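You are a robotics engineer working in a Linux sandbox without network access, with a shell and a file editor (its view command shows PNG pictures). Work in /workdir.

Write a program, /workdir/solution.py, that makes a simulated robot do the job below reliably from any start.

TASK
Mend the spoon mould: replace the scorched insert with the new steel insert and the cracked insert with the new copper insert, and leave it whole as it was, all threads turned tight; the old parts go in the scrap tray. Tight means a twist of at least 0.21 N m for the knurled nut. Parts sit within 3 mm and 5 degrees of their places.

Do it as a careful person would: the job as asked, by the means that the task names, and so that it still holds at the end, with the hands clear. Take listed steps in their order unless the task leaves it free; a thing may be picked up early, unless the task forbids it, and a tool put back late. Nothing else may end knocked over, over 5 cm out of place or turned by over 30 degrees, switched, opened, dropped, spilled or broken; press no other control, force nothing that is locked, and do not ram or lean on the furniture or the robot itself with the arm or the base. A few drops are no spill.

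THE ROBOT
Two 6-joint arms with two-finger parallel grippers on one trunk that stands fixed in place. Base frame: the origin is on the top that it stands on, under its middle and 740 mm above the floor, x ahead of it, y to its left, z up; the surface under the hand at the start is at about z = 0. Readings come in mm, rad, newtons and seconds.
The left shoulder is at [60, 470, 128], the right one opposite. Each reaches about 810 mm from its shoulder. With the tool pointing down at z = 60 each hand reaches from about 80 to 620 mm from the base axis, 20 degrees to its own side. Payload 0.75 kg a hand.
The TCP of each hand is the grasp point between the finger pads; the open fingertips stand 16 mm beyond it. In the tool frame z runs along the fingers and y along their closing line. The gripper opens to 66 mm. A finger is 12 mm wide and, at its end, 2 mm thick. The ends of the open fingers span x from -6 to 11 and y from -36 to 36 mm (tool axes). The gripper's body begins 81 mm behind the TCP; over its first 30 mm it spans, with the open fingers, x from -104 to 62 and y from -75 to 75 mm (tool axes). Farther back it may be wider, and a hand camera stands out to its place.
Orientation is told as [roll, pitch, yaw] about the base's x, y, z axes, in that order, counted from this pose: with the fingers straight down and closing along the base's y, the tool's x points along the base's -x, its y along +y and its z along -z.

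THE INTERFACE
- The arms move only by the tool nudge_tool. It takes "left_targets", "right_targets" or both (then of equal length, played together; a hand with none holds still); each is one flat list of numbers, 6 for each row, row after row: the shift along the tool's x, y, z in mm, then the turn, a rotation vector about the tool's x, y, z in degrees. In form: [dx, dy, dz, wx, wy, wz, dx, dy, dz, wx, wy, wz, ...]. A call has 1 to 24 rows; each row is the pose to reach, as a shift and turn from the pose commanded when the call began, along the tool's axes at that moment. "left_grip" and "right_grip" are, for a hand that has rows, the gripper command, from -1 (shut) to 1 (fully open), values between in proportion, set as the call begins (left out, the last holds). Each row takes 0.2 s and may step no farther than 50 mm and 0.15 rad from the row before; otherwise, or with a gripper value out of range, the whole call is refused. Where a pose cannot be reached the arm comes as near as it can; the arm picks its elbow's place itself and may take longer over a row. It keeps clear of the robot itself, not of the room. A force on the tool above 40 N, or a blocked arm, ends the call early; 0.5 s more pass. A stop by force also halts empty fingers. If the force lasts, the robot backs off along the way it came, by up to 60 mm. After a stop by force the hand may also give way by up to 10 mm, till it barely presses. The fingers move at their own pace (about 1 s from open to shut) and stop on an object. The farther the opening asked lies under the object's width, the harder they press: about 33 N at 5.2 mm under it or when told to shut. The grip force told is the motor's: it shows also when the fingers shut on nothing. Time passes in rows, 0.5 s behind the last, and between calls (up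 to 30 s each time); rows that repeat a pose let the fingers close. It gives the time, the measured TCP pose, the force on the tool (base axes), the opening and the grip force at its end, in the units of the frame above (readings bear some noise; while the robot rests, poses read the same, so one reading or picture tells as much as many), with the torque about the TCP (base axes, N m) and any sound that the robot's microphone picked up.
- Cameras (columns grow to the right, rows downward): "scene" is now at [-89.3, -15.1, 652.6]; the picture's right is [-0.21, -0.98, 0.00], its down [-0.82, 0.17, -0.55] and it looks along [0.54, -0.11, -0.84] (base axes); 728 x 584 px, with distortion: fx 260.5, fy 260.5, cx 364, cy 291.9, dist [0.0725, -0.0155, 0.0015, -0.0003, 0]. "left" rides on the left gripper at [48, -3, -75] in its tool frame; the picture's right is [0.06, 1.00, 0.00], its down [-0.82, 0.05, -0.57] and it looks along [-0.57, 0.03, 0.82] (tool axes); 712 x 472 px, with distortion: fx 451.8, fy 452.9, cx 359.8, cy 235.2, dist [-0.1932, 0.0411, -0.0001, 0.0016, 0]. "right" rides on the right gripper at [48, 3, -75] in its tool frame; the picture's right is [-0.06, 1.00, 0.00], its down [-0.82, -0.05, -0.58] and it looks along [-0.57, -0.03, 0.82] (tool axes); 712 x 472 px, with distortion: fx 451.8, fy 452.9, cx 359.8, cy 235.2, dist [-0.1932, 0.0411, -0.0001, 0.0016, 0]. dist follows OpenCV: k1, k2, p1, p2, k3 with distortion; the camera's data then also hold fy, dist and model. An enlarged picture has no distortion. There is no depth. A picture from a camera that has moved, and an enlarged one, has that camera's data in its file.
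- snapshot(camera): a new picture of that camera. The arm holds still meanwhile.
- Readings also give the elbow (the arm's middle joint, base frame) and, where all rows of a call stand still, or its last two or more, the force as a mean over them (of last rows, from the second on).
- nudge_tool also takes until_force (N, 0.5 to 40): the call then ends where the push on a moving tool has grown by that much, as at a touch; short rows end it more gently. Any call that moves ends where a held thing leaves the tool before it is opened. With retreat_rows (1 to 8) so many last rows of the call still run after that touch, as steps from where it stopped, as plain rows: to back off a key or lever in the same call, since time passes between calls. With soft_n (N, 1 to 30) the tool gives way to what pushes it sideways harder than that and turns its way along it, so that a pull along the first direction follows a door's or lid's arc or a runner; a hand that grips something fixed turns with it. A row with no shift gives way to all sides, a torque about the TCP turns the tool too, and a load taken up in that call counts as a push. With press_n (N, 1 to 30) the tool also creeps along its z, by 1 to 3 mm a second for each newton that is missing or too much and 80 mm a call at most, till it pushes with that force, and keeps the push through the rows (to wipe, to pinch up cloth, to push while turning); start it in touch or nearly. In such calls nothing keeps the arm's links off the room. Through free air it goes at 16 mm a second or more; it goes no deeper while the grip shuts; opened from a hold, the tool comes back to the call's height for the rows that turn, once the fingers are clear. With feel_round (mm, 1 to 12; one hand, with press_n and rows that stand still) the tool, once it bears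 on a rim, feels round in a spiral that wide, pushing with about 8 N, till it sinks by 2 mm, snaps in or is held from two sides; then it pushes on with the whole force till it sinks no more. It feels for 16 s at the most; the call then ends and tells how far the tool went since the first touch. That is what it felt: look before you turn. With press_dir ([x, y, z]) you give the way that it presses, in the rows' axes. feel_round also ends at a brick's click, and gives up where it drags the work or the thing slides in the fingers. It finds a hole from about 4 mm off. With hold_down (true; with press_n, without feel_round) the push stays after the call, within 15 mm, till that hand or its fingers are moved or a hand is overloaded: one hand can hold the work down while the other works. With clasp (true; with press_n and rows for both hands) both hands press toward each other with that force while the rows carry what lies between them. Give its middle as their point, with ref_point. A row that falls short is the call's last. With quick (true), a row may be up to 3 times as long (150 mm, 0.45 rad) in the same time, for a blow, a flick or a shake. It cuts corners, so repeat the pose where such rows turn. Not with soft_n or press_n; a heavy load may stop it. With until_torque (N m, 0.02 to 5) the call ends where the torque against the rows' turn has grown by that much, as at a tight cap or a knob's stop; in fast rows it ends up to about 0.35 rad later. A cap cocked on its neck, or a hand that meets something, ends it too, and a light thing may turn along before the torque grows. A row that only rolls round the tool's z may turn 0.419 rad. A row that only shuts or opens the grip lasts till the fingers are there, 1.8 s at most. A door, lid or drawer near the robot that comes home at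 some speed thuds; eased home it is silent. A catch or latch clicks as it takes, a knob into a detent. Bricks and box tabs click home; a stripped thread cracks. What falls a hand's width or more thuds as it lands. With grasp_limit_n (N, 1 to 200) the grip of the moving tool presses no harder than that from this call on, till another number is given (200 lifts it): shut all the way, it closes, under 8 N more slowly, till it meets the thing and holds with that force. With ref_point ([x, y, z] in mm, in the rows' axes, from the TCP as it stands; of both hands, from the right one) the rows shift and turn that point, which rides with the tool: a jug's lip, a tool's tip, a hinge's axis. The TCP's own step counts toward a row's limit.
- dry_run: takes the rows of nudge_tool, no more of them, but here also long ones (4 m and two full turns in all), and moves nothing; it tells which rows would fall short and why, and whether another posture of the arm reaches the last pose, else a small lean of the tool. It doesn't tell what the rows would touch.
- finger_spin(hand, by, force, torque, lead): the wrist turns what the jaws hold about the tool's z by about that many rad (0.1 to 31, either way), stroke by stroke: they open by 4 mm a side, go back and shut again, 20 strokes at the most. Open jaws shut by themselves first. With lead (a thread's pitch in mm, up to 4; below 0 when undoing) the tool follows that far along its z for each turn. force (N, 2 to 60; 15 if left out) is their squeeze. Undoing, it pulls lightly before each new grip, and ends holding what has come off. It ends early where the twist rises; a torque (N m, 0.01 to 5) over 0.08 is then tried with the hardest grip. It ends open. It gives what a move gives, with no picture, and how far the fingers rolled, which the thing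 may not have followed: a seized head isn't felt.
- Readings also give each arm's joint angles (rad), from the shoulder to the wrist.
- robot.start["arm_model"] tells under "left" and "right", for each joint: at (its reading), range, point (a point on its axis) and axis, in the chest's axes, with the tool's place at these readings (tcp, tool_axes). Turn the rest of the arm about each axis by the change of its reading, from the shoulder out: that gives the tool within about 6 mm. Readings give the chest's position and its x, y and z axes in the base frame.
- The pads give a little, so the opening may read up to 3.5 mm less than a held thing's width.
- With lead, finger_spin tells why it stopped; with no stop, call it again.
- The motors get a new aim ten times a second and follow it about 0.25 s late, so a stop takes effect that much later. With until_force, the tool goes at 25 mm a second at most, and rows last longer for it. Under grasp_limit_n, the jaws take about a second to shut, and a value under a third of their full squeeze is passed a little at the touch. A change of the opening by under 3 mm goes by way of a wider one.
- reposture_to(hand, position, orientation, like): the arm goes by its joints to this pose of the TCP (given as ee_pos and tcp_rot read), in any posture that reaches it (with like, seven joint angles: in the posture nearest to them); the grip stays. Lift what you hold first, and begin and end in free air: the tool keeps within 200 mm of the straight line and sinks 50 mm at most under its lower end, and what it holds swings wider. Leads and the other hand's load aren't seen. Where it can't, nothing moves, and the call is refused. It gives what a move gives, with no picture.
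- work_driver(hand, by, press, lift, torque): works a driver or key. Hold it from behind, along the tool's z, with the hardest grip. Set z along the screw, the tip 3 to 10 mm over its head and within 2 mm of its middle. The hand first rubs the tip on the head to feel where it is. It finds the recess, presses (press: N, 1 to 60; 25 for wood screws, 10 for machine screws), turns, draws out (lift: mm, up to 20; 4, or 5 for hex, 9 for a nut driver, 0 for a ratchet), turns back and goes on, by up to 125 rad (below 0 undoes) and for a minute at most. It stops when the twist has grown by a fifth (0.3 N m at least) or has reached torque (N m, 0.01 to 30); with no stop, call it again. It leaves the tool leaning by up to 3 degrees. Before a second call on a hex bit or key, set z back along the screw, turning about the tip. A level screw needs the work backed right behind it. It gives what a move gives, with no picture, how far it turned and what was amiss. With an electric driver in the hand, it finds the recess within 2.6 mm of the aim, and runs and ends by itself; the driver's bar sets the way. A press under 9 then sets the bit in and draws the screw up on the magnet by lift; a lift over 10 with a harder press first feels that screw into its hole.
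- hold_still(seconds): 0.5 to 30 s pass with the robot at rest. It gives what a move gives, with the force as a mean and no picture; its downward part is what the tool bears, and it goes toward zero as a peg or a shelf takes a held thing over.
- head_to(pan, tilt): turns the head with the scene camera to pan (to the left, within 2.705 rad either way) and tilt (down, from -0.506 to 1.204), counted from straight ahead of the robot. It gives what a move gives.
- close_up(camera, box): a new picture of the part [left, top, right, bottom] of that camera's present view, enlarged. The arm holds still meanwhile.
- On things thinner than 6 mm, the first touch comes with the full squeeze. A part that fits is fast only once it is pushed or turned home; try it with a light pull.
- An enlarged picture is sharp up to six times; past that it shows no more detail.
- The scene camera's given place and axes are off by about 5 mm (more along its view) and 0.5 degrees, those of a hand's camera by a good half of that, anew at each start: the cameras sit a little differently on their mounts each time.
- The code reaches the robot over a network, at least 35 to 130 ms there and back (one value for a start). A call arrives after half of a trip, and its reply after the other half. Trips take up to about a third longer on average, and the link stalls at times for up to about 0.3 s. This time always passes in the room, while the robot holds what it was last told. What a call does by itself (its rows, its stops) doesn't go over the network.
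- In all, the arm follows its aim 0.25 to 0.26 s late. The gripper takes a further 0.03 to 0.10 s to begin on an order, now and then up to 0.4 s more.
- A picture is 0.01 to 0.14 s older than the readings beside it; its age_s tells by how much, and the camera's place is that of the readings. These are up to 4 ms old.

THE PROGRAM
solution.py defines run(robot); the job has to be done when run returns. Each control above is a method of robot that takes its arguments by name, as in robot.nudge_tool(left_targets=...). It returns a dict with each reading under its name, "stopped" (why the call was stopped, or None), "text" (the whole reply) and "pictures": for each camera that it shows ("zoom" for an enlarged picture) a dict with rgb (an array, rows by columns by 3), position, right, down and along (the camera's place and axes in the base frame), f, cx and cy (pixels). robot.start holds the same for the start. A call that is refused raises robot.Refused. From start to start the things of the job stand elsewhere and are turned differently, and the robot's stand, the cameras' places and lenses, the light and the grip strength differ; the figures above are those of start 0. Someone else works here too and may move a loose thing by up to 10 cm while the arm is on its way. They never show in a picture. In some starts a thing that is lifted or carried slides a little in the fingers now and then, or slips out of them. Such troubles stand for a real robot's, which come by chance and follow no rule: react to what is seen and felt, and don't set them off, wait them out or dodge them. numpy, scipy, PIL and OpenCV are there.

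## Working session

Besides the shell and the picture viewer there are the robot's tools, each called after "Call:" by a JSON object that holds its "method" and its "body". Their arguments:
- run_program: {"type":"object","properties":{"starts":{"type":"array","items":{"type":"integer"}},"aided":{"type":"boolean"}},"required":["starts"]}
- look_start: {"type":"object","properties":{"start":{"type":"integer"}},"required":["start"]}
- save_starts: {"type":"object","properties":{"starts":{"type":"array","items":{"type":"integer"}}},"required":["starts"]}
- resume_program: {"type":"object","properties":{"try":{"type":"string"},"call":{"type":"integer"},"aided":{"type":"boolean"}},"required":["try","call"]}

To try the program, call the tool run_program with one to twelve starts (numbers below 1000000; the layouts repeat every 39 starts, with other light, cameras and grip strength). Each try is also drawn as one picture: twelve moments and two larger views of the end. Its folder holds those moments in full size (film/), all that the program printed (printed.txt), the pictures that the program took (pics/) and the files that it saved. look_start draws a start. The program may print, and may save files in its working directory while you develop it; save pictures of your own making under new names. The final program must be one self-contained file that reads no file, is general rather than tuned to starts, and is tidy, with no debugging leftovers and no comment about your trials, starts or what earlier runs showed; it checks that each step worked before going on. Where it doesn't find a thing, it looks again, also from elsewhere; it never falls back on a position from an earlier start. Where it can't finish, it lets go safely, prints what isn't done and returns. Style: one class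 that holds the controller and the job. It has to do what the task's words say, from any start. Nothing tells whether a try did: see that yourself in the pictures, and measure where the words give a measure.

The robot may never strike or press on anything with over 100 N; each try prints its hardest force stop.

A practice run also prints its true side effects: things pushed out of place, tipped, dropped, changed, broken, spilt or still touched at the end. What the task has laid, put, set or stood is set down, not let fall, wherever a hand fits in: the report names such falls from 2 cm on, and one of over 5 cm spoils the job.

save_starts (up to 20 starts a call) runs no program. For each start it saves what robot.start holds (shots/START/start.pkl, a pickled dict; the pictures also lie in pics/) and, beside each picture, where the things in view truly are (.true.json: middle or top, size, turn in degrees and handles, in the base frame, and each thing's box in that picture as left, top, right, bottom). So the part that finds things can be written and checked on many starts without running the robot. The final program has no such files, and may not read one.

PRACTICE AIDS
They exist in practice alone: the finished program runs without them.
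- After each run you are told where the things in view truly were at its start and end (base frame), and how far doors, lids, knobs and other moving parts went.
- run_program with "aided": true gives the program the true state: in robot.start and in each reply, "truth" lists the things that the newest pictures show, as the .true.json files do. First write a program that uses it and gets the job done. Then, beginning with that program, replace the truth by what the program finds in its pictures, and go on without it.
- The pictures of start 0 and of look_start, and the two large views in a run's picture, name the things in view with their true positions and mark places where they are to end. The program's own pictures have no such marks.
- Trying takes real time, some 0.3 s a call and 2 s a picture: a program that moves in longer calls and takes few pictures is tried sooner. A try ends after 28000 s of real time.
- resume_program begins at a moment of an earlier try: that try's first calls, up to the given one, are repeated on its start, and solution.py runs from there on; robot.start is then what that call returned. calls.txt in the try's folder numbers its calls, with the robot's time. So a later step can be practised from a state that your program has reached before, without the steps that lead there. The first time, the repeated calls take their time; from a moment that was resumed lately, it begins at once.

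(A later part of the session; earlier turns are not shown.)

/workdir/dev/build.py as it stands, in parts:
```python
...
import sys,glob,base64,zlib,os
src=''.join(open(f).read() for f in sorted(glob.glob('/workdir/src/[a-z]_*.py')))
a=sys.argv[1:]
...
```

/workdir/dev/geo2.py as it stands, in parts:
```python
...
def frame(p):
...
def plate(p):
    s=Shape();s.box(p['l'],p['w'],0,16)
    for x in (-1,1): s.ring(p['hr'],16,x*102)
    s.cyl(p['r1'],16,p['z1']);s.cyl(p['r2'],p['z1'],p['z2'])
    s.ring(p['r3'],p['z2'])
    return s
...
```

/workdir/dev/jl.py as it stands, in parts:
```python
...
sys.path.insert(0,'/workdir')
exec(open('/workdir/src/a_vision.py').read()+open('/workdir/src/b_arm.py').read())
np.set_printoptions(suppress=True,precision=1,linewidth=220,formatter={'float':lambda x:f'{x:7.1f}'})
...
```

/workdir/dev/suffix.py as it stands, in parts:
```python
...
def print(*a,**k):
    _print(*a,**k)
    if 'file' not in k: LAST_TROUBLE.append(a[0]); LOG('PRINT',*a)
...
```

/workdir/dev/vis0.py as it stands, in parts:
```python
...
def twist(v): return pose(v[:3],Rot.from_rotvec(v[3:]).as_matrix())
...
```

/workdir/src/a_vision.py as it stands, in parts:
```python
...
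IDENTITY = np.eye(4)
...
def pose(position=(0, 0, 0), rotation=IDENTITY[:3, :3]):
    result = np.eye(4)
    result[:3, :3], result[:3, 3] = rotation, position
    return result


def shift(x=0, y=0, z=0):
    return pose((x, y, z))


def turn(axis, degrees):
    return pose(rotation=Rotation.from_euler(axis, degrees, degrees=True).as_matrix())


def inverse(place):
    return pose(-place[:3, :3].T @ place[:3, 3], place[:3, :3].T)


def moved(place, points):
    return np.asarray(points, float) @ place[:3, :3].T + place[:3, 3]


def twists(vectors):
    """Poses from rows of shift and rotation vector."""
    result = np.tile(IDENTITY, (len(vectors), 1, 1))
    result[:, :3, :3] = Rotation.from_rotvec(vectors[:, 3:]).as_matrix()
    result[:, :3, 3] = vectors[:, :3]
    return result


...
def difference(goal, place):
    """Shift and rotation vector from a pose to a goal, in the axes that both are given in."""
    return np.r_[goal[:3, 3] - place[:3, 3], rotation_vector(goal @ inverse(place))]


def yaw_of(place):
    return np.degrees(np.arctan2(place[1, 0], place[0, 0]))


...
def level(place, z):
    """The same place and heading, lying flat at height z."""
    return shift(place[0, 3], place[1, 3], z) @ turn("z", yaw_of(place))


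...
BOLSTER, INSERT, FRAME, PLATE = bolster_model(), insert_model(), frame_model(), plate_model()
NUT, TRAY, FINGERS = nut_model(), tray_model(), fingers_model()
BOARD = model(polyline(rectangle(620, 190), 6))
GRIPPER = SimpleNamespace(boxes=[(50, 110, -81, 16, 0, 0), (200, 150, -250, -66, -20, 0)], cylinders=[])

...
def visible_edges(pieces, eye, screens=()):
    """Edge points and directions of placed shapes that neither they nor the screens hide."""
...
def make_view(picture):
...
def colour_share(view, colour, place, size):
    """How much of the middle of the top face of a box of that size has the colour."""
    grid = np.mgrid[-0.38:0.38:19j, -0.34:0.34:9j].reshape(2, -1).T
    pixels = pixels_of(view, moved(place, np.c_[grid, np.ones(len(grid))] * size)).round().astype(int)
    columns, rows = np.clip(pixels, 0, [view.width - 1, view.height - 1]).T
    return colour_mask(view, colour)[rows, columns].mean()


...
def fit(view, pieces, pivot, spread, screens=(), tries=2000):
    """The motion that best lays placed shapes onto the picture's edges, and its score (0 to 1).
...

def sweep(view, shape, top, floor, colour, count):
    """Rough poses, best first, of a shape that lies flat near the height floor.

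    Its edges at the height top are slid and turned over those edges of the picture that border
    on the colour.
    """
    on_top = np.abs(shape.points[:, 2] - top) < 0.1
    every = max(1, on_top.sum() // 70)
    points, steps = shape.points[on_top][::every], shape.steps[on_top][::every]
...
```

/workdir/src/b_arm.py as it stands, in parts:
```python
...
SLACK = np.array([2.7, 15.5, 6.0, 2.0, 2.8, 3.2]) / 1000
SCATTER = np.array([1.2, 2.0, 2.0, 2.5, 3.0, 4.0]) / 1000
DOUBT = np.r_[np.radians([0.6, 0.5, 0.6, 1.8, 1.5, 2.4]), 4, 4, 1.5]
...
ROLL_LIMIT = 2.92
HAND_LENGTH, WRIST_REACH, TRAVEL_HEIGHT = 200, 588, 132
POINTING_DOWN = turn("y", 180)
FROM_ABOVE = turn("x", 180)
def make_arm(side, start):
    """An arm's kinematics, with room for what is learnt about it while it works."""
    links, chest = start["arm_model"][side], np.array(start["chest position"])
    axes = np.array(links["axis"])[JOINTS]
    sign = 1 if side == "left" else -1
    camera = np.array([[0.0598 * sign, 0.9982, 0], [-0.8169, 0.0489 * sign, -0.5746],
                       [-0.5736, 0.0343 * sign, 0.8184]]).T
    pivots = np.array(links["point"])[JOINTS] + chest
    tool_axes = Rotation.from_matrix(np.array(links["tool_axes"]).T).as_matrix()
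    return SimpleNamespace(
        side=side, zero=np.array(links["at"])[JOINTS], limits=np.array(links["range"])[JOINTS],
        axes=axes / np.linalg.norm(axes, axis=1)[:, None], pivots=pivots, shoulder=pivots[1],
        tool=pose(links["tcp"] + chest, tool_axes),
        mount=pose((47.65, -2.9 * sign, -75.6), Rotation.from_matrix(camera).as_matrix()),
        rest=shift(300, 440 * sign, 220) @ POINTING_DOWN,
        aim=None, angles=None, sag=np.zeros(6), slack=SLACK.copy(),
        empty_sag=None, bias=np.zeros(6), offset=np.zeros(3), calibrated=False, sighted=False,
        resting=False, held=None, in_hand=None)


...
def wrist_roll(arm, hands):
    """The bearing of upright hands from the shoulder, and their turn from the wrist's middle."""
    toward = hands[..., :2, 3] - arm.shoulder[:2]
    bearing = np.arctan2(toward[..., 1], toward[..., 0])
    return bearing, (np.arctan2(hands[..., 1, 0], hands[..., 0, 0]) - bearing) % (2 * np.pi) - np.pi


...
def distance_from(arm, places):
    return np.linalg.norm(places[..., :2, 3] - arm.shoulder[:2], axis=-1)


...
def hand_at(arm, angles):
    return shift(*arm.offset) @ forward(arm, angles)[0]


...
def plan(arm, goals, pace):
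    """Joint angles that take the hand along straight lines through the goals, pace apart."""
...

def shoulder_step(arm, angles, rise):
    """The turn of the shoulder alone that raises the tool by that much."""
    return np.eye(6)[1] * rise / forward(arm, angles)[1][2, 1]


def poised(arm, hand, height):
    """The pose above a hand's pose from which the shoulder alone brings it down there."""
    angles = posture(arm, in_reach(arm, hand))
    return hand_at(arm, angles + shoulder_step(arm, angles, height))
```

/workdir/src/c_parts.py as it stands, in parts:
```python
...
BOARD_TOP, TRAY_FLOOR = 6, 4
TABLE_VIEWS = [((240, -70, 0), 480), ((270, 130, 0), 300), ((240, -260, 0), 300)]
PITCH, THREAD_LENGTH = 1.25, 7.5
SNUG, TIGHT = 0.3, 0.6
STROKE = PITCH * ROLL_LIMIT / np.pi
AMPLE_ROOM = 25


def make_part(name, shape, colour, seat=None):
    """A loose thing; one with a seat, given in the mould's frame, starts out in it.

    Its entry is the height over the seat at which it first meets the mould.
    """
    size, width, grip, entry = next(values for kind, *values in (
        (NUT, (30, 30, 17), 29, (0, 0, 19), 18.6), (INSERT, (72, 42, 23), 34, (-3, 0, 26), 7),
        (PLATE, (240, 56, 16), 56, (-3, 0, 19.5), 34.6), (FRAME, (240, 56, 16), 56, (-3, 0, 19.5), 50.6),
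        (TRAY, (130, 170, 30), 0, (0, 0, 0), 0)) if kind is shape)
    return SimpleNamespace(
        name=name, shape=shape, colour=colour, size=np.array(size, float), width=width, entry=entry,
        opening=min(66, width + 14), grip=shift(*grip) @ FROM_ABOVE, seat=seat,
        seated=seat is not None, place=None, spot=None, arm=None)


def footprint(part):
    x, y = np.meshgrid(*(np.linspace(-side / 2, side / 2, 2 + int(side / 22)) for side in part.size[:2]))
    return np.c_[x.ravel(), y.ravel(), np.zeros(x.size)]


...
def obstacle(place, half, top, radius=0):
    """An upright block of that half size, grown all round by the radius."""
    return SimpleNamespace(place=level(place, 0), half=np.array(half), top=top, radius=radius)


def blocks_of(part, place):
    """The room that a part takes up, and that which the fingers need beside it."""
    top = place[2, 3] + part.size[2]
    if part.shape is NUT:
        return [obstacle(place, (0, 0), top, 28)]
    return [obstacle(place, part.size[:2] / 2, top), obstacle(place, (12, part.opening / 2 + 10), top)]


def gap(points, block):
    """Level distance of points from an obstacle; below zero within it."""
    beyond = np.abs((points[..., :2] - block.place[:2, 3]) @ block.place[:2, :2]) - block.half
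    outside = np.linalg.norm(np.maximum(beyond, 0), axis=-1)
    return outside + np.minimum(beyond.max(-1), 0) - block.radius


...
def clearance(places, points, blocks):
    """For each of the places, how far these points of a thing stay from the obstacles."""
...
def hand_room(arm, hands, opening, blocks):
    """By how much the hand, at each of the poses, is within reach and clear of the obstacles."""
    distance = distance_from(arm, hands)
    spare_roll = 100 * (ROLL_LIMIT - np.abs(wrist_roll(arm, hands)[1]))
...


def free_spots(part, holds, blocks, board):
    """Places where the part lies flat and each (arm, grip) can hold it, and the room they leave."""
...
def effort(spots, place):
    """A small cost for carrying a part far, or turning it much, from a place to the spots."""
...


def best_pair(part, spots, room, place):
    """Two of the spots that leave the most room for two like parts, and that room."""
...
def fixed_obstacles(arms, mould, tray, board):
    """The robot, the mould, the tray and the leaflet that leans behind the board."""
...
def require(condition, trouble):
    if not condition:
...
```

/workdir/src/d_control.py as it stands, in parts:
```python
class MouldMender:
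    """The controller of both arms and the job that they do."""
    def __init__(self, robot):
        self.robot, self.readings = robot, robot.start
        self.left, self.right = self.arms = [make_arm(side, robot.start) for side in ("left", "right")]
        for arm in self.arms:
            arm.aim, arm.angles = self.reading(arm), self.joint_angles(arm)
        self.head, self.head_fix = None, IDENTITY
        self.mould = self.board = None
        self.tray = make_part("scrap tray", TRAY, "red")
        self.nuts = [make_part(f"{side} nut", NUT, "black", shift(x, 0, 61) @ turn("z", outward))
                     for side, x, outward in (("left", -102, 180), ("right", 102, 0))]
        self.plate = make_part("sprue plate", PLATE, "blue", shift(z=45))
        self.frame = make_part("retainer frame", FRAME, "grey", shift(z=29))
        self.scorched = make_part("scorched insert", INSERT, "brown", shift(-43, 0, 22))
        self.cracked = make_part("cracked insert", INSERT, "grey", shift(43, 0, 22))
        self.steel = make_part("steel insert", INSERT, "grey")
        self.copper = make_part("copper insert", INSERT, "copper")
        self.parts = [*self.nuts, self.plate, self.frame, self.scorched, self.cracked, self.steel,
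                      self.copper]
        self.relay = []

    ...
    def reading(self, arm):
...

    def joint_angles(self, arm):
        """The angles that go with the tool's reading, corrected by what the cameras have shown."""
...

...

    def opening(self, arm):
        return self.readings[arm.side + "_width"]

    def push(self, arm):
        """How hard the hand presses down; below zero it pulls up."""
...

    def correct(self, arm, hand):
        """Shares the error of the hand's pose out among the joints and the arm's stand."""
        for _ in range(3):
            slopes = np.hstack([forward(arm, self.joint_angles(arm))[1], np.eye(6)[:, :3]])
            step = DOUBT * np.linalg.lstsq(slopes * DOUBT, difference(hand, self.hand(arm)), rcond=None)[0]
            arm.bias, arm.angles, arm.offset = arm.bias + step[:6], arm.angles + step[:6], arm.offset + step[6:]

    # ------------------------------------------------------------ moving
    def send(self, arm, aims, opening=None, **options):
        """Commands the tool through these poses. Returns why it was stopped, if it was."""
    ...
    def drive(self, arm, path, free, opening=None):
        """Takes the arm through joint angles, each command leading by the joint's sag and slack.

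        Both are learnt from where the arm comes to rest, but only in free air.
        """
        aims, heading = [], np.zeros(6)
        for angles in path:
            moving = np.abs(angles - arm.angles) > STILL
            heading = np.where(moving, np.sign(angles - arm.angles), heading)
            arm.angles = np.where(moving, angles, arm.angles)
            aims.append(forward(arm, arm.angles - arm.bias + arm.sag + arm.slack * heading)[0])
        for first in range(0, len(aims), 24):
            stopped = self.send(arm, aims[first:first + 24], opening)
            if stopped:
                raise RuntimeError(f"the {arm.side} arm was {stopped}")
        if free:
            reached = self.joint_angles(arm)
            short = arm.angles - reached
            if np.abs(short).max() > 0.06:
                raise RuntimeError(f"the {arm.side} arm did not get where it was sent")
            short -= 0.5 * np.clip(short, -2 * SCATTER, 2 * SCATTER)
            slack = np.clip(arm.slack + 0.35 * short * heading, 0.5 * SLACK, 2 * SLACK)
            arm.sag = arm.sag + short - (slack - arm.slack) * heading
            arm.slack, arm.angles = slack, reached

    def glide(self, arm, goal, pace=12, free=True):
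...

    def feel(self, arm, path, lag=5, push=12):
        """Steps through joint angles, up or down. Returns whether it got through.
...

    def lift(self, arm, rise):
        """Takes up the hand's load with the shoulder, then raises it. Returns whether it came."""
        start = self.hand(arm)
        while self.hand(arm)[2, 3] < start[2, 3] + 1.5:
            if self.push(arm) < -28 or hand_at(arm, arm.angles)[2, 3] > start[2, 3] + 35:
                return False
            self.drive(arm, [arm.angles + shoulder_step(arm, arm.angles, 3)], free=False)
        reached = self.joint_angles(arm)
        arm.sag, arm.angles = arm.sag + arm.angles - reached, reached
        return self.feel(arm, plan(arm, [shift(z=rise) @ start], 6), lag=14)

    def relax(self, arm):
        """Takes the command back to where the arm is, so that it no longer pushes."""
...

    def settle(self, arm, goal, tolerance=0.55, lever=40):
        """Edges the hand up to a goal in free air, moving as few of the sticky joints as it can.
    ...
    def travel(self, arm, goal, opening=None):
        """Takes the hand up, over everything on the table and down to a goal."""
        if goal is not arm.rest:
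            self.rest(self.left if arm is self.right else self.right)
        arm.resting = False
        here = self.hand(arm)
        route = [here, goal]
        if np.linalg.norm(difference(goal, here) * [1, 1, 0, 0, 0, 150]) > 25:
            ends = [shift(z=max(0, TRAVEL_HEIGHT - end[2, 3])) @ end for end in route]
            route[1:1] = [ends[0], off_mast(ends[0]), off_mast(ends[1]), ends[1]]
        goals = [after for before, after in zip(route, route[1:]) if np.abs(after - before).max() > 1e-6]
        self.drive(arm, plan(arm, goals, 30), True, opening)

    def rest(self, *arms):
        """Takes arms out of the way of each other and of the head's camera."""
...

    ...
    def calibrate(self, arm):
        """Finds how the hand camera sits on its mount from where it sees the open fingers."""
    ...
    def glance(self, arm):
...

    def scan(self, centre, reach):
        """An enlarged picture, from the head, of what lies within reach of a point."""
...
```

```bash
cd /workdir; cp -r src dev/src_023; python - <<'E'
import re
def sub(f,a,b,n=1):
    s=open(f).read(); assert s.count(a)>=1,(f,a); assert n==0 or s.count(a)==n,(f,a,s.count(a)); open(f,'w').write(s.replace(a,b))
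A,B,C,D,E=['src/'+x for x in('a_vision.py','b_arm.py','c_parts.py','d_control.py','e_job.py')]
sub(A,'GRIPPER = SimpleNamespace(boxes=[(50, 110, -81, 16, 0, 0), (200, 150, -250, -66, -20, 0)], cylinders=[])',
      'GRIPPER = SimpleNamespace(boxes=[(56, 110, -40, 16, 0, 0), (76, 120, -250, -40, 0, 0)], cylinders=[])')
sub(B,'''        empty_sag=None, bias=np.zeros(6), offset=np.zeros(3), calibrated=False, sighted=False,
        resting=False, held=None, in_hand=None)''','''        empty_sag=None, bias=np.zeros(6), offset=np.zeros(3), calibrated=False, sighted=False,
        anchored=False, resting=False, held=None, in_hand=None)''')
sub(B,'''def shoulder_step(''','''def as_rows(start, aims):
    """The same poses, with more between them where a step is too long for one row."""
    rows = []
    for before, after in zip([start, *aims], aims):
        step = difference(inverse(before) @ after, IDENTITY)
        count = int(max(np.linalg.norm(step[:3]) / 48, np.linalg.norm(step[3:]) / 0.14)) + 1
        rows.extend(before @ twists(np.outer(np.arange(1, count + 1) / count, step)))
    return rows


def shoulder_step(''')
sub(C,'(-3, 0, 26)','(-3, 0, 27)')
sub(C,'seated=seat is not None, place=None, spot=None, arm=None)','seated=seat is not None, lost=False, place=None, spot=None, arm=None)')
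sub(D,'''    def opening(self, arm):''','''    def held_at(self, arm):
        return self.hand(arm) @ arm.in_hand

    def opening(self, arm):''')
sub(D,'''            step = DOUBT * np.linalg.lstsq(slopes * DOUBT, difference(hand, self.hand(arm)), rcond=None)[0]
            arm.bias, arm.angles, arm.offset = arm.bias + step[:6], arm.angles + step[:6], arm.offset + step[6:]
''','''            error = difference(hand, self.hand(arm))
            step = DOUBT * np.linalg.lstsq(slopes * DOUBT, error, rcond=None)[0]
            arm.bias, arm.angles = arm.bias + step[:6], arm.angles + step[:6]
            arm.offset = arm.offset + step[6:]
''')
sub(D,'''            arm.aim, arm.angles = self.reading(arm), self.joint_angles(arm)
        return self.readings["stopped"]
''','''            arm.aim, arm.angles, arm.anchored = self.reading(arm), self.joint_angles(arm), False
        return self.readings["stopped"]

    def anchor(self, arm):
        """Sets the commanded pose outright; all rows count from it, and a stop leaves it in doubt."""
        arm.anchored = True
        orientation = Rotation.from_matrix((arm.aim @ POINTING_DOWN)[:3, :3]).as_euler("xyz")
        self.readings = self.robot.reposture_to(
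            hand=arm.side, position=arm.aim[:3, 3].tolist(), orientation=orientation.tolist(),
            like=list(self.readings[arm.side + "_joint angles"]))
        arm.angles = self.joint_angles(arm)
''')
sub(D,'''        for first in range(0, len(aims), 24):
            stopped = self.send(arm, aims[first:first + 24], opening)
            if stopped:
                raise RuntimeError(f"the {arm.side} arm was {stopped}")
        if free:
            reached = self.joint_angles(arm)
            short = arm.angles - reached
            if np.abs(short).max() > 0.06:
                raise RuntimeError(f"the {arm.side} arm did not get where it was sent")
            short -= 0.5 * np.clip(short, -2 * SCATTER, 2 * SCATTER)
            slack = np.clip(arm.slack + 0.35 * short * heading, 0.5 * SLACK, 2 * SLACK)
            arm.sag = arm.sag + short - (slack - arm.slack) * heading
            arm.slack, arm.angles = slack, reached
''','''        aims = as_rows(arm.aim, aims)
        for first in range(0, len(aims), 24):
            stopped = self.send(arm, aims[first:first + 24], opening)
            require(not stopped, f"the {arm.side} arm was {stopped}")
        if free:
            require(self.push(arm) < 18, f"the {arm.side} hand has met something")
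            reached = self.joint_angles(arm)
            short = arm.angles - reached
            short -= 0.5 * np.clip(short, -2 * SCATTER, 2 * SCATTER)
            slack = np.clip(arm.slack + 0.35 * short * heading, 0.5 * SLACK, 2 * SLACK)
            arm.sag = np.clip(arm.sag + short - (slack - arm.slack) * heading, -0.07, 0.07)
            arm.slack, arm.angles = slack, reached
            require(np.abs(short).max() < 0.1, f"the {arm.side} arm did not get where it was sent")
''')
sub(D,'''    def lift(self, arm, rise):
        """Takes up the hand's load with the shoulder, then raises it. Returns whether it came."""
        start = self.hand(arm)
        while self.hand(arm)[2, 3] < start[2, 3] + 1.5:
            if self.push(arm) < -28 or hand_at(arm, arm.angles)[2, 3] > start[2, 3] + 35:
                return False
''','''    def lift(self, arm, height):
        """Takes up the held part's weight with the shoulder, then levels it and raises it that high.

        Returns whether it came.
        """
        start, goal = self.hand(arm)[2, 3], level(self.held_at(arm), height) @ inverse(arm.in_hand)
        while self.hand(arm)[2, 3] < start + 1.5:
            if self.push(arm) < -26 or hand_at(arm, arm.angles)[2, 3] > start + 35:
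                return False
''')
sub(D,'plan(arm, [shift(z=rise) @ start], 6), lag=14)','plan(arm, [goal], 6), lag=14)')
sub(D,'''        arm.resting = False
        here''','''        arm.resting = False
        if not arm.anchored:
            self.anchor(arm)
        here''')
E
cat > src/e_job.py <<'E'

    # ------------------------------------------------------------ seeing where things are

    def pieces(self, but=None):
        """The shapes of the mould as far as it is put together."""
        return [(BOLSTER, self.mould), *((part.shape, part.place) for part in self.parts
                                         if part.seated and part is not but)]

    def loose(self, but=None):
        held = [arm.held for arm in self.arms]
        return [part for part in self.parts if not part.seated and part.place is not None
                and not any(part is other for other in (but, *held))]

    def held_pieces(self, arm):
        return [(arm.held.shape, self.held_at(arm))] if arm.held else []

    def place_mould(self, place):
        for part in self.parts:
            if part.seated:
                part.place = place @ (part.seat if self.mould is None else inverse(self.mould) @ part.place)
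        self.mould = place

    def scan_mould(self):
        return self.scan(moved(self.mould, (0, 0, 50)), 175)

    def match_mould(self, view, pivot, spread, screens=(), tries=2000):
        """Moves the view's camera to where the mould is seen from. Returns how well it fits."""
        motion, score = fit(view, self.pieces(), pivot, spread, screens, tries)
        if score > 0.45:
            view.pose = inverse(motion) @ view.pose
        return score

    def sight(self, arm):
        """Corrects the hand's pose from how its camera sees the mould. Returns the view."""
        view, hand = self.glance(arm), self.hand(arm)
        if arm.held:
            require(self.check_grip(arm, view), f"the {arm.held.name} is not seen in the hand")
            if arm.held.long:
                return self.sight_from_head(arm)
        spread, tries = ((2, 2, 2, 1, 1, 1), 2000) if arm.sighted else ((6, 6, 6, 3, 3, 3), 20000)
        score = self.match_mould(view, pose(hand[:3, 3]), spread, self.held_pieces(arm), tries)
        arm.sighted = score > 0.55
        require(arm.sighted, "the mould is not where it was")
        self.correct(arm, view.pose @ inverse(arm.mount))
        return view

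    def sight_from_head(self, arm):
        """The same for a hand whose camera sees little but the long part that it holds."""
        view, hand = self.scan_mould(), self.hand(arm)
        held, gripper = self.held_pieces(arm), [(GRIPPER, hand)]
        score = self.match_mould(view, self.mould, (0.7, 0.7, 0.2, 0.05, 0.05, 0.15), held + gripper)
        require(score > 0.45, "the mould is not where it was")
        motion, score = fit(view, held, held[0][1], (2, 2, 1, 0.1, 0.2, 0.7), gripper)
        require(score > 0.45, f"the {arm.held.name} is not seen over the mould")
        self.correct(arm, motion @ hand)
        return view

    def holds(self, arm, part):
        return part.width - 5 < self.opening(arm) < part.width + 4

    def check_grip(self, arm, view):
        """Finds how the held part lies in the fingers. Returns whether it is seen there."""
        part, hand = arm.held, self.hand(arm)
        require(self.holds(arm, part), f"the {part.name} has slipped out")
        place, score = refine(view, part.shape, self.held_at(arm), hand,
                              [(1, 0.7, 1, 0.7, 1.5, 0.7), (4, 1, 4, 1, 8, 1)])
        if score > 0.4:
            arm.in_hand = inverse(hand) @ place
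        return score > 0.4

    def observe(self, arm, part, near):
        """Measures a part's pose with the hand's camera, against the mould if it sits in it."""
        if part.seated:
            view, spreads = self.sight(arm), [(1, 1, 0.5, 0.5, 0.5, 0.5), (2, 2, 6, 4, 4, 2)]
            if part.shape is NUT:
                spreads[0] = (0.4, 0.4, 4, 0.3, 0.3, 0)
        elif near:
            view, spreads = self.glance(arm), [(1.5, 1.5, 1.5, 2, 2, 1)]
        else:
            view, spreads = self.glance(arm), [(7, 7, 4, 3, 3, 3), (10, 10, 12, 8, 8, 4)]
        place, score = refine(view, part.shape, part.place, part.place @ shift(z=part.size[2] / 2),
                              spreads, self.pieces(part) + self.held_pieces(arm), 2000 if near else 8000)
        if score < 0.5:
            part.lost, part.seated = True, False
            raise RuntimeError(f"the {part.name} is not where it was")
        part.place = place

    # ------------------------------------------------------------ searching

    def survey(self):
        """Finds the mould, the board, the tray and the new inserts, and sights both hands."""
        for arm in self.arms:
            self.rest(arm)
            arm.calibrated = arm.calibrated or self.calibrate(arm)
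        self.readings = self.robot.head_to(pan=-0.1, tilt=1.0)
        self.head = make_view(self.robot.snapshot(camera="scene")["pictures"]["scene"])
        self.find_mould()
        view = self.scan(*TABLE_VIEWS[0])
        boards = [refine(view, BOARD, guess, guess, [(3, 3, 1, 0.3, 0.3, 1)], self.pieces())
                  for guess in sweep(view, BOARD, BOARD_TOP, 0, "green", 3)]
        require(boards, "the board is not found")
        self.board = level(max(boards, key=score_of)[0], 0)
        for part in (self.tray, self.steel, self.copper):
            self.locate(part)
        for part in self.parts:
            part.arm = self.right
        for nut in self.nuts:
            nut.arm = min(self.arms, key=lambda arm: distance_from(arm, nut.place))
            roll = wrist_roll(nut.arm, self.mould @ nut.seat @ nut.grip)[1]
            nut.seat = nut.seat @ turn("z", np.degrees(np.clip(roll, -2.6, 2.6) - roll))
            nut.place = self.mould @ nut.seat
        for arm, nut in zip(self.arms, self.nuts):
            self.travel(arm, self.mould @ shift(*nut.seat[:3, 3] * [1.3, 0, 2.3])
                        @ turn("z", yaw_of(nut.seat)) @ FROM_ABOVE)
            self.sight(arm)

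    def views(self, near=None):
        """Pictures to search, each with whether it is the head's; the hands look last."""
        self.rest(*self.arms)
        for centre, reach in ([] if near is None else [((*near[:2, 3], 20), 200)]) + TABLE_VIEWS:
            yield self.scan(centre, reach), True
        for arm, side in ((self.right, -1), (self.left, 1)):
            for x, y, yaw in ((380, 200, 0), (200, 260, 90), (380, 60, 0), (260, 40, 90)):
                if not arm.held:
                    self.travel(arm, shift(x, side * y, 200) @ turn("z", side * yaw) @ FROM_ABOVE)
                    yield self.glance(arm), False

    def find_mould(self):
        """Finds the mould, and tilts and lifts the head's camera so that it stands on the board."""
        shape, top, floor, colour = ((PLATE, 16, 51, "blue") if self.plate.seated
                                     else (BOLSTER, 21, BOARD_TOP, "grey"))
        known = self.mould
        for view, from_head in self.views(known):
            guesses = [level(guess @ turn("z", 180 * (guess[1, 0] > 0)), BOARD_TOP)
                       for guess in sweep(view, shape, top, floor, colour, 3)]
            found = [(None, 0)]
            for guess in guesses if known is None else [known, *guesses]:
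                self.place_mould(guess)
                motion, score = fit(self.scan_mould() if from_head else view, self.pieces(), guess,
                                    (3, 3, 4, 0.5, 0.5, 1.5), tries=4000)
                found.append((motion @ guess, score))
                if score > 0.68:
                    break
            seen, score = max(found, key=score_of)
            if score > 0.48:
                self.place_mould(level(seen, BOARD_TOP))
                if from_head:
                    self.head_fix = self.mould @ inverse(seen) @ self.head_fix
                for arm in self.arms:
                    arm.sighted = False
                return
            if known is not None:
                self.place_mould(known)
        raise RuntimeError("the mould is not found")

    def recognise(self, view, part, guess):
        """The pose near a guess at which a part fits the picture, and how well, colour counted."""
        tilt = 5 if part.shape is INSERT else 2
        spread, tries = (3, 3, 2, tilt, tilt, 3), 2000
        if guess[2, 3] > 15:
            spread, tries = (5, 5, 8, 10, 8, 3), 6000
        place, score = max((refine(view, part.shape, guess @ turn("z", spin), guess @ shift(z=part.size[2] / 2),
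                                   [spread], self.pieces(part), tries)
                            for spin in ((0, 180) if part.shape is INSERT else (0,))), key=score_of)
        edges = [len(visible_edges([(part.shape, place)], view.pose[:3, 3], screens)[0])
                 for screens in (self.pieces(part), ())]
        coloured = 1 if part.shape is TRAY else colour_share(view, part.colour, place, part.size)
        return place, score * min(1, edges[0] / edges[1] + 0.4) * min(1, coloured + 0.1)

    def guesses(self, view, part):
        """Rough poses of a part: on the table or, if it was lost, in its seat or on other things."""
        others = [other for other in (*self.loose(part), *(other for other in self.parts if other.seated))]
        barred = [obstacle(IDENTITY, (0, 0), 0, 55), *(obstacle(pose(arm.shoulder), (0, 0), 0, 100)
                                                       for arm in self.arms),
                  *(outline_of(other) for other in others if other.shape is part.shape)]
        supports = [obstacle(self.mould, (125, 45), 0), *(outline_of(other) for other in others)]
        fallen = part.lost and part.shape is not TRAY
        found = [self.mould @ part.seat] if fallen and part.seat is not None else []
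        for floor in (3, 30, 55, 80) if fallen else (BOARD_TOP if part.shape is TRAY else 3,):
            for guess in sweep(view, part.shape, part.size[2], floor, part.colour, 10 if floor < 15 else 5):
                beside = min(gap(guess[:3, 3], block) for block in supports[:1 if floor > 30 else None])
                if beside > 0 if floor < 15 else beside < 20:
                    found.append(guess)
        return [guess for guess in found if min(gap(guess[:3, 3], block) for block in barred) > 0]

    def locate(self, part):
        """Searches for a thing that is not known to be anywhere."""
        for view, from_head in self.views(part.place):
            found = [self.recognise(view, part, guess) for guess in self.guesses(view, part)]
            found = sorted((item for item in found if score_of(item) > 0.4), key=score_of)[-3:]
            if from_head:
                found = [self.recognise(self.scan(place[:3, 3], 160 + 40 * part.long), part, place)
                         for place, _ in found]
            place, score = max(found, key=score_of, default=(None, 0))
            if score > 0.62:
                if part.shape is not INSERT and part.place is not None and place[:, 0] @ part.place[:, 0] < 0:
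                    place = place @ turn("z", 180)
                part.place, part.lost = place, False
                if part.seat is not None:
                    offset = (inverse(self.mould @ part.seat) @ place)[:3, 3]
                    part.seated = np.linalg.norm(offset[:2]) < 5 and offset[2] < part.entry
                return
        raise RuntimeError(f"the {part.name} is not found")

    def review(self):
        """Makes sure that the loose things still lie where they did."""
        self.rest(*self.arms)
        for part in [self.tray, *self.loose()]:
            if not part.lost:
                view = self.scan(part.place[:3, 3], 160 + 40 * part.long)
                part.lost = score_of(self.recognise(view, part, part.place)) < 0.55
            if part.lost:
                self.locate(part)

    def identify_inserts(self):
        """Tells the scorched insert from the cracked one, and which way round each lies."""
        self.rest(*self.arms)
        view = self.scan_mould()
        require(self.match_mould(view, self.mould, (2, 2, 1, 0.2, 0.2, 0.3)) > 0.5,
                "the mould is not where it was")
        pockets = []
        for part in (self.scorched, self.cracked):
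            spins = {spin: fit(view, [(INSERT, part.place @ turn("z", spin))], part.place,
                               (1, 1, 0.3, 0.3, 0.3, 0.5), self.pieces(part))[1] for spin in (0, 180)}
            pockets.append((colour_share(view, "brown", part.place, (64, 34, 23)),
                            part.seat @ turn("z", max(spins, key=spins.get))))
        pockets.sort(key=lambda pocket: -pocket[0])
        require(pockets[0][0] > pockets[1][0] + 0.2, "neither insert looks scorched")
        for old, new, (_, seat) in zip((self.scorched, self.cracked), (self.steel, self.copper), pockets):
            old.seat, old.place, new.seat = seat, self.mould @ seat, seat
            old.grip = new.grip = turn("z", yaw_of(seat)) @ new.grip

    # ------------------------------------------------------------ making room

    def fixtures(self):
        return fixed_obstacles(self.arms, self.mould, self.tray.place, self.board)

    def obstacles(self, but=None, reserved=True):
        blocks = self.fixtures()
        for part in self.loose(but):
            blocks += blocks_of(part, part.place)
        for part in self.parts:
            if reserved and part.spot is not None and part is not but:
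                blocks += blocks_of(part, part.spot)
        return blocks

    def best_spot(self, part, holds, blocks, near):
        spots, room = free_spots(part, holds, blocks, self.board)
        if not len(spots):
            return None, 0
        best = np.argmax(room - effort(spots, near))
        return spots[best], room[best]

    def make_room(self):
        """Reserves spots for handing inserts over, for the plate and for the frame.

        A new insert that leaves too little room for the two is moved.
        """
        self.plate.spot = self.frame.spot = None
        holds = [(arm, self.steel.grip) for arm in self.arms]
        spot, _ = self.best_spot(self.steel, holds, self.obstacles(), shift(150, 150))
        self.relay = [] if spot is None else blocks_of(self.steel, spot)
        for blocks in (self.obstacles(), self.fixtures()):
            spots = free_spots(self.plate, [(self.right, self.plate.grip)], blocks + self.relay, self.board)
            self.plate.spot, self.frame.spot, room = best_pair(self.plate, *spots, self.mould)
            if room > 14:
                break
        require(room > 0, "there is no room for the plate and the frame")
        reserved = blocks_of(self.plate, self.plate.spot) + blocks_of(self.frame, self.frame.spot)
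        for arm in self.arms:
            if arm.held:
                self.park(arm)
        for part in self.loose():
            if clearance(part.place[None], footprint(part), reserved)[0] < 10:
                self.park(self.pick(part))

    # ------------------------------------------------------------ handling parts

    def choose_grasp(self, part):
        """The arm and the spin of the grip to take a part with; its own if there is room."""
        if part.seated and part.shape is not NUT:
            return part.arm, 0
        if part.seated:
            part.place = level(self.mould @ part.seat, part.place[2, 3])
            return part.arm, 0
        spins = np.arange(0, 360, 30 if part.shape is NUT else 180)
        hands = np.array([part.place @ turn("z", spin) @ part.grip for spin in spins])
        options = []
        for arm in self.arms:
            room = np.minimum(hand_room(arm, hands, part.opening, self.obstacles(part, False)), AMPLE_ROOM)
            roll = np.abs(wrist_roll(arm, hands)[1])
            direct = (arm is part.arm) & ((spins == 0) | (part.shape is NUT)) & (room > 0)
            worth = room + 100 * direct - 0.5 * roll - 1000 * (roll > ROLL_LIMIT)
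            options.append((worth.max(), arm, spins[np.argmax(worth)]))
        _, arm, spin = max(options, key=lambda option: option[0])
        if part.shape is NUT:
            part.place, spin = part.place @ turn("z", spin), 0
        return arm, spin

    def approach(self, arm, part, spin=0):
        """Brings the open fingers round a part, looking at it from far and from near."""
        grip = turn("z", spin) @ part.grip
        self.travel(arm, part.place @ grip @ LOOKOUT, part.opening)
        self.observe(arm, part, near=False)
        self.glide(arm, part.place @ grip @ shift(z=-27))
        self.observe(arm, part, near=True)
        self.settle(arm, part.place @ grip @ shift(z=-22), 1.5)
        self.glide(arm, part.place @ grip, pace=6)
        self.settle(arm, part.place @ grip, 0.8)

    def grasp(self, arm, part, opening=0):
        self.send(arm, [arm.aim], opening)
        require(self.holds(arm, part), f"the fingers did not close on the {part.name}")
        arm.angles = self.joint_angles(arm)

    def entry_height(self, part):
        return (self.mould @ part.seat)[2, 3] + part.entry

    def raise_held(self, arm, height):
        """Lifts the held part that high, or lets go of it if it is stuck."""
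        part = arm.held
        if not self.lift(arm, height):
            require(self.holds(arm, part), f"the {part.name} has slipped out")
            self.release(arm)
            part.lost = not part.seated
            raise RuntimeError(f"the {part.name} is stuck")

    def pick(self, part):
        """Picks a part up, clear of where it lies, and returns the arm that holds it."""
        for arm in self.arms:
            if arm.held is part:
                return arm
        arm, spin = self.choose_grasp(part)
        self.approach(arm, part, spin)
        if part.seated and part.shape is NUT:
            self.unscrew(arm, part)
        else:
            self.grasp(arm, part)
        arm.held, arm.in_hand, arm.empty_sag = part, inverse(self.hand(arm)) @ part.place, arm.sag
        underside = moved(part.place, footprint(part))[:, 2].max()
        self.raise_held(arm, 18 + (self.entry_height(part) if part.seated else underside))
        part.seated = False
        require(self.holds(arm, part), f"the {part.name} has slipped out")
        return arm

    def fetch(self, part):
        """Gets a part into its own arm the right way round, by way of the table if it must."""
        for _ in range(3):
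            arm = self.pick(part)
            seen = self.check_grip(arm, self.glance(arm))
            askew = difference(arm.in_hand @ part.grip, IDENTITY)
            if seen and arm is part.arm and np.linalg.norm(askew[3:]) < 0.2:
                return arm
            self.park(arm)
        raise RuntimeError(f"the {part.name} can't be taken the right way round")

    def release(self, arm):
        part = arm.held
        self.relax(arm)
        part.place = self.held_at(arm)
        self.send(arm, [arm.aim], opening=part.opening)
        arm.held, arm.sag = None, arm.empty_sag
        arm.angles = self.joint_angles(arm)
        self.glide(arm, self.hand(arm) @ shift(z=-40), pace=8)

    def set_down(self, arm, spot):
        """Puts the held part down on a spot and makes sure that it lies there."""
        part = arm.held
        self.travel(arm, shift(z=25) @ spot @ inverse(arm.in_hand))
        self.check_grip(arm, self.glance(arm))
        self.glide(arm, shift(z=10) @ spot @ inverse(arm.in_hand))
        self.feel(arm, plan(arm, [shift(z=-14) @ spot @ inverse(arm.in_hand)], 3), push=8)
        require(self.held_at(arm)[2, 3] < spot[2, 3] + 8, f"the {part.name} met something where it was to lie")
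        self.release(arm)
        self.observe(arm, part, near=False)

    def park(self, arm):
        """Puts the held part on a free spot, from which its own arm can take it again."""
        part = arm.held
        holds = [(arm, inverse(arm.in_hand)), (part.arm, part.grip)]
        near = shift(x=-100) @ self.held_at(arm) if part.spot is None else part.spot
        spot, room = self.best_spot(part, holds, self.obstacles(part) + self.relay, near)
        if room < 14:
            spot, room = self.best_spot(part, holds, self.obstacles(part), near)
        if room < 5:
            spot, room = self.best_spot(part, holds, self.obstacles(part, False), near)
        require(room > 0, f"there is no room for the {part.name}")
        self.set_down(arm, spot)
        part.spot = None

    def height_over_seat(self, part, place):
        """The highest that the middle of either end of a part is over its seat."""
        ends = np.outer([-1, 1], [part.size[0] / 2, 0, 0])
        return moved(inverse(self.mould @ part.seat) @ place, ends)[:, 2].max()

    def lower(self, arm, path):
        """Lowers the held part by feel. Returns how high it then is over its seat."""
        self.feel(arm, path)
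        require(self.check_grip(arm, self.glance(arm)), f"the {arm.held.name} is not seen in the hand")
        return self.height_over_seat(arm.held, self.held_at(arm))

    def enter(self, arm, part, aside):
        """Lines the held part up over its seat and slips it in. Returns whether it went in.

        A long part is taken a little farther, to make sure that neither end hangs on a stud.
        """
        mouth = self.mould @ part.seat @ shift(*aside, part.entry)
        lever = max(10, part.size[0] / 2)
        self.glide(arm, poised(arm, mouth @ inverse(arm.in_hand), 10))
        self.settle(arm, poised(arm, mouth @ inverse(arm.in_hand), 7), 1.0, lever)
        self.sight(arm)
        self.settle(arm, poised(arm, mouth @ inverse(arm.in_hand), 6), 0.55, lever)
        step = shoulder_step(arm, arm.angles, -3)
        height = self.lower(arm, [arm.angles + count * step for count in range(2, 6)])
        if height > part.entry - 3 or not part.long:
            return height < part.entry - 3
        deeper = level(self.held_at(arm), self.held_at(arm)[2, 3] - 6)
        return self.lower(arm, plan(arm, [deeper @ inverse(arm.in_hand)], 3.5)) < height - 3

    def seat(self, part):
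        """Puts a part into its seat in the mould; a nut comes to rest where the thread begins."""
        if part.long:
            self.find_mould()
        arm = self.fetch(part)
        seat = self.mould @ part.seat
        home = THREAD_LENGTH if part.shape is NUT else 0
        aback = shift(x=-12 * (part.shape is NUT))
        self.travel(arm, seat @ shift(z=part.entry + 22) @ inverse(arm.in_hand) @ aback)
        self.sight(arm)
        for count in range(12):
            aside = 0.7 * (count > 2) * np.array([np.cos(2.4 * count), np.sin(2.4 * count)])
            if self.enter(arm, part, aside):
                height = self.lower(arm, plan(arm, [seat @ shift(z=home - 9) @ inverse(arm.in_hand)], 4))
                if height < min(home + 7, (home + part.entry) / 2):
                    break
            self.relax(arm)
            self.raise_held(arm, self.entry_height(part) + 10)
        else:
            raise RuntimeError(f"the {part.name} does not go into its seat")
        self.release(arm)
        part.seated, part.place = True, seat @ shift(z=home)
        require(self.check_seat(arm, part, home) < 2.7, f"the {part.name} does not sit right")

    def check_seat(self, arm, part, height=0):
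        """Backs the hand away from a part. Returns how far it is from being so high over its seat."""
        self.travel(arm, part.place @ part.grip @ LOOKOUT)
        self.observe(arm, part, near=False)
        miss = difference(self.mould @ part.seat @ shift(z=height), part.place)
        return np.abs(miss * [1, 1, 1, 54, 54, 54]).max()

    # ------------------------------------------------------------ the nuts

    def roll(self, arm, end, rise=0, **options):
        """Turns the wrist alone until it is at the end, counted clockwise from its middle."""
        sense = -np.sign(arm.axes[5, 2])
        start, before = arm.angles[5] * sense, arm.aim
        count = int(abs(end - start) / 0.41) + 1
        aims = [before @ shift(z=-rise * share) @ turn("z", np.degrees((end - start) * share))
                for share in np.arange(1, count + 1) / count]
        stopped = self.send(arm, aims + aims[-1:], **options)
        arm.angles = self.joint_angles(arm)
        if stopped:
            arm.aim = before @ turn("z", np.degrees(arm.angles[5] * sense - start))
        return stopped

    def regrip(self, arm, nut, end, squeeze=4):
        """Lets go of the nut, winds the wrist back to the end and takes hold again."""
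        self.send(arm, [arm.aim], opening=nut.width + 11)
        require(not self.roll(arm, end), "the wrist was stopped")
        place = nut.place @ turn("z", yaw_of(self.hand(arm)) - yaw_of(nut.place))
        self.settle(arm, place @ nut.grip, 1.0, 5)
        self.grasp(arm, nut, nut.width - squeeze)

    def stroke(self, arm, nut, sense, **options):
        """Turns a nut by nearly a turn, clockwise for sense 1. Returns why it stopped, if it did."""
        seat = self.mould @ nut.seat
        self.regrip(arm, nut, -sense * ROLL_LIMIT)
        stopped = self.roll(arm, sense * ROLL_LIMIT, -sense * STROKE, **options)
        height = self.height_over_seat(nut, nut.place) - sense * STROKE
        nut.place = seat @ shift(z=np.clip(height, 0, THREAD_LENGTH))
        return stopped

    def unscrew(self, arm, nut):
        """Turns a nut off its thread, and ends holding it."""
        left = THREAD_LENGTH + 1 - self.height_over_seat(nut, nut.place)
        for _ in range(max(1, int(np.ceil(left / STROKE)))):
            require(not self.stroke(arm, nut, -1), f"the {nut.name} does not turn")
        nut.place = nut.place @ turn("z", yaw_of(self.hand(arm)) - yaw_of(nut.place))

    def leave_nut(self, arm, nut):
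        """Lets go of a nut on its thread. Returns how far it is seen to be from the plate."""
        self.relax(arm)
        self.send(arm, [arm.aim], opening=nut.opening)
        arm.angles = self.joint_angles(arm)
        self.glide(arm, self.hand(arm) @ shift(z=-30), pace=8)
        return self.check_seat(arm, nut)

    def run_down(self, nut):
        """Turns a nut down its thread until it is close over the plate."""
        arm = nut.arm
        if not nut.seated:
            self.seat(nut)
        self.approach(arm, nut)
        strokes = int(min(self.height_over_seat(nut, nut.place), THREAD_LENGTH) / STROKE)
        bound = any(self.stroke(arm, nut, 1, until_torque=0.12) for _ in range(strokes))
        gone_down = self.leave_nut(arm, nut) < 4.5
        if bound and not gone_down:
            self.seat(nut)
        require(gone_down, f"the {nut.name} has not gone down its thread")

    def tighten(self, nut, twist=TIGHT):
        """Turns a nut until it bears, then on in small steps until the wrist reads that twist."""
        arm = nut.arm
        self.approach(arm, nut)
        require(any(self.stroke(arm, nut, 1, until_torque=0.12) for _ in range(4)),
                f"the {nut.name} does not come to bear")
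        self.regrip(arm, nut, -2, squeeze=nut.width)
        peak = 0
        for _ in range(70):
            require(not self.send(arm, [arm.aim @ turn("z", 3)]), "the wrist was stopped")
            torque = self.readings[arm.side + "_ft_torque"][2]
            peak = max(peak, torque)
            if peak >= twist or torque < peak - 0.2:
                break
        require(self.leave_nut(arm, nut) < 3.2, f"the {nut.name} does not bear on the plate")
        require(peak > 0.7 * twist, f"the {nut.name} is not tight")

    # ------------------------------------------------------------ the job

    def take_off(self, part):
        if part.seated and part.long:
            self.review()
        self.park(self.pick(part))

    def scrap(self, part):
        """Lays an old insert into its half of the tray."""
        arm = self.pick(part)
        spot = shift(0, 32 if part is self.scorched else -32, TRAY_FLOOR)
        spot = min((spot, spot @ turn("z", 180)),
                   key=lambda spot: abs(wrist_roll(arm, self.tray.place @ spot @ inverse(arm.in_hand))[1]))
        self.travel(arm, shift(z=100) @ self.tray.place @ spot @ inverse(arm.in_hand))
        self.observe(arm, self.tray, near=False)
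        self.set_down(arm, level(self.tray.place, BOARD_TOP) @ spot)

    def inspect(self):
        """Takes the hands clear and looks the finished work over."""
        self.find_mould()
        self.review()
        for part in (self.scorched, self.cracked):
            if gap(moved(part.place, footprint(part)), outline_of(self.tray)).max() > 0:
                self.scrap(part)
        self.rest(*self.arms)

    def steps(self):
        left, right = self.nuts
        return [("finding the things", self.survey), ("making room", self.make_room),
                *((f"taking off the {part.name}", self.take_off, part)
                  for part in (left, right, self.plate, self.frame)),
                ("telling the inserts apart", self.identify_inserts),
                ("scrapping the scorched insert", self.scrap, self.scorched),
                ("fitting the steel insert", self.seat, self.steel),
                ("scrapping the cracked insert", self.scrap, self.cracked),
                *((f"fitting the {part.name}", self.seat, part)
                  for part in (self.copper, self.frame, self.plate, left, right)),
                *((f"running the {nut.name} down", self.run_down, nut) for nut in (left, right)),
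                ("turning the right nut snug", self.tighten, right, SNUG),
                *((f"tightening the {nut.name}", self.tighten, nut) for nut in (left, right)),
                ("the last check", self.inspect)]

    def get_clear(self, arm):
        """Takes a hand up from where a step broke off; it keeps what it still holds."""
        self.relax(arm)
        part = arm.held
        if part and self.holds(arm, part):
            self.raise_held(arm, max(self.held_at(arm)[2, 3] + 5, 95))
            part.seated = False
            return
        if part:
            part.place, part.seated, part.lost = self.held_at(arm), False, True
            arm.held, arm.sag = None, arm.empty_sag
        self.send(arm, [arm.aim], opening=np.clip(self.opening(arm) + 12, 43, 66))
        rise = max(TRAVEL_HEIGHT - self.hand(arm)[2, 3], 5)
        self.glide(arm, shift(z=rise) @ self.hand(arm), pace=8, free=False)

    def recover(self):
        """Gets the hands clear and finds everything anew."""
        for arm in self.arms:
            if not arm.resting:
                self.get_clear(arm)
        if self.board is not None:
            self.find_mould()
            self.review()

    def give_up(self):
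        """Puts down what the hands hold and takes them away."""
        for arm in self.arms:
            if not arm.resting:
                self.get_clear(arm)
            if arm.held:
                self.park(arm)
        self.rest(*self.arms)

    def attempt(self, name, step, *arguments):
        """Does a step, over again if something goes wrong. Returns whether it was done."""
        for count in range(ATTEMPTS):
            try:
                if count:
                    self.recover()
                step(*arguments)
                return True
            except (RuntimeError, ValueError, self.robot.Refused) as trouble:
                print(f"While {name}: {trouble}.")
        return False

    def mend(self):
        steps = self.steps()
        while steps and self.attempt(*steps[0]):
            del steps[0]
        if steps:
            self.attempt("letting go", self.give_up)
        print("Not done: " + ", ".join(step[0] for step in steps) if steps else "The mould is mended.")


def run(robot):
    MouldMender(robot).mend()
E
python - <<'E'
def sub(f,a,b,n=1):
    s=open(f).read(); assert s.count(a)>=1,(f,a); assert n==0 or s.count(a)==n,(f,a,s.count(a)); open(f,'w').write(s.replace(a,b))
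A,B,C,D,E=['/workdir/src/'+x for x in('a_vision.py','b_arm.py','c_parts.py','d_control.py','e_job.py')]
sub(A,'''def sweep(''','''def refine(view, shape, place, pivot, spreads, screens=(), tries=2000):
    """The fitted pose of one shape and its score; later spreads are tried while the fit is poor."""
    results = []
    for spread in spreads:
        spread = (*spread[:5], 0) if shape is NUT else spread
        motion, score = fit(view, [(shape, place)], pivot, spread, screens, tries)
        results.append((motion @ place, score))
        if score > 0.55:
            break
    return max(results, key=score_of)


def score_of(result):
    return result[1]


def sweep(''')
sub(C,'AMPLE_ROOM = 25\n','AMPLE_ROOM = 25\nLOOKOUT = shift(17, 0, -60)\nATTEMPTS = 6\n')
sub(C,'opening=min(66, width + 14), grip','long=size[0] > 100, opening=min(66, width + 14), grip')
sub(C,'''def blocks_of(''','''def outline_of(part):
    return obstacle(part.place, part.size[:2] / 2, 0)


def blocks_of(''')
E
```

```text
(no output)
```

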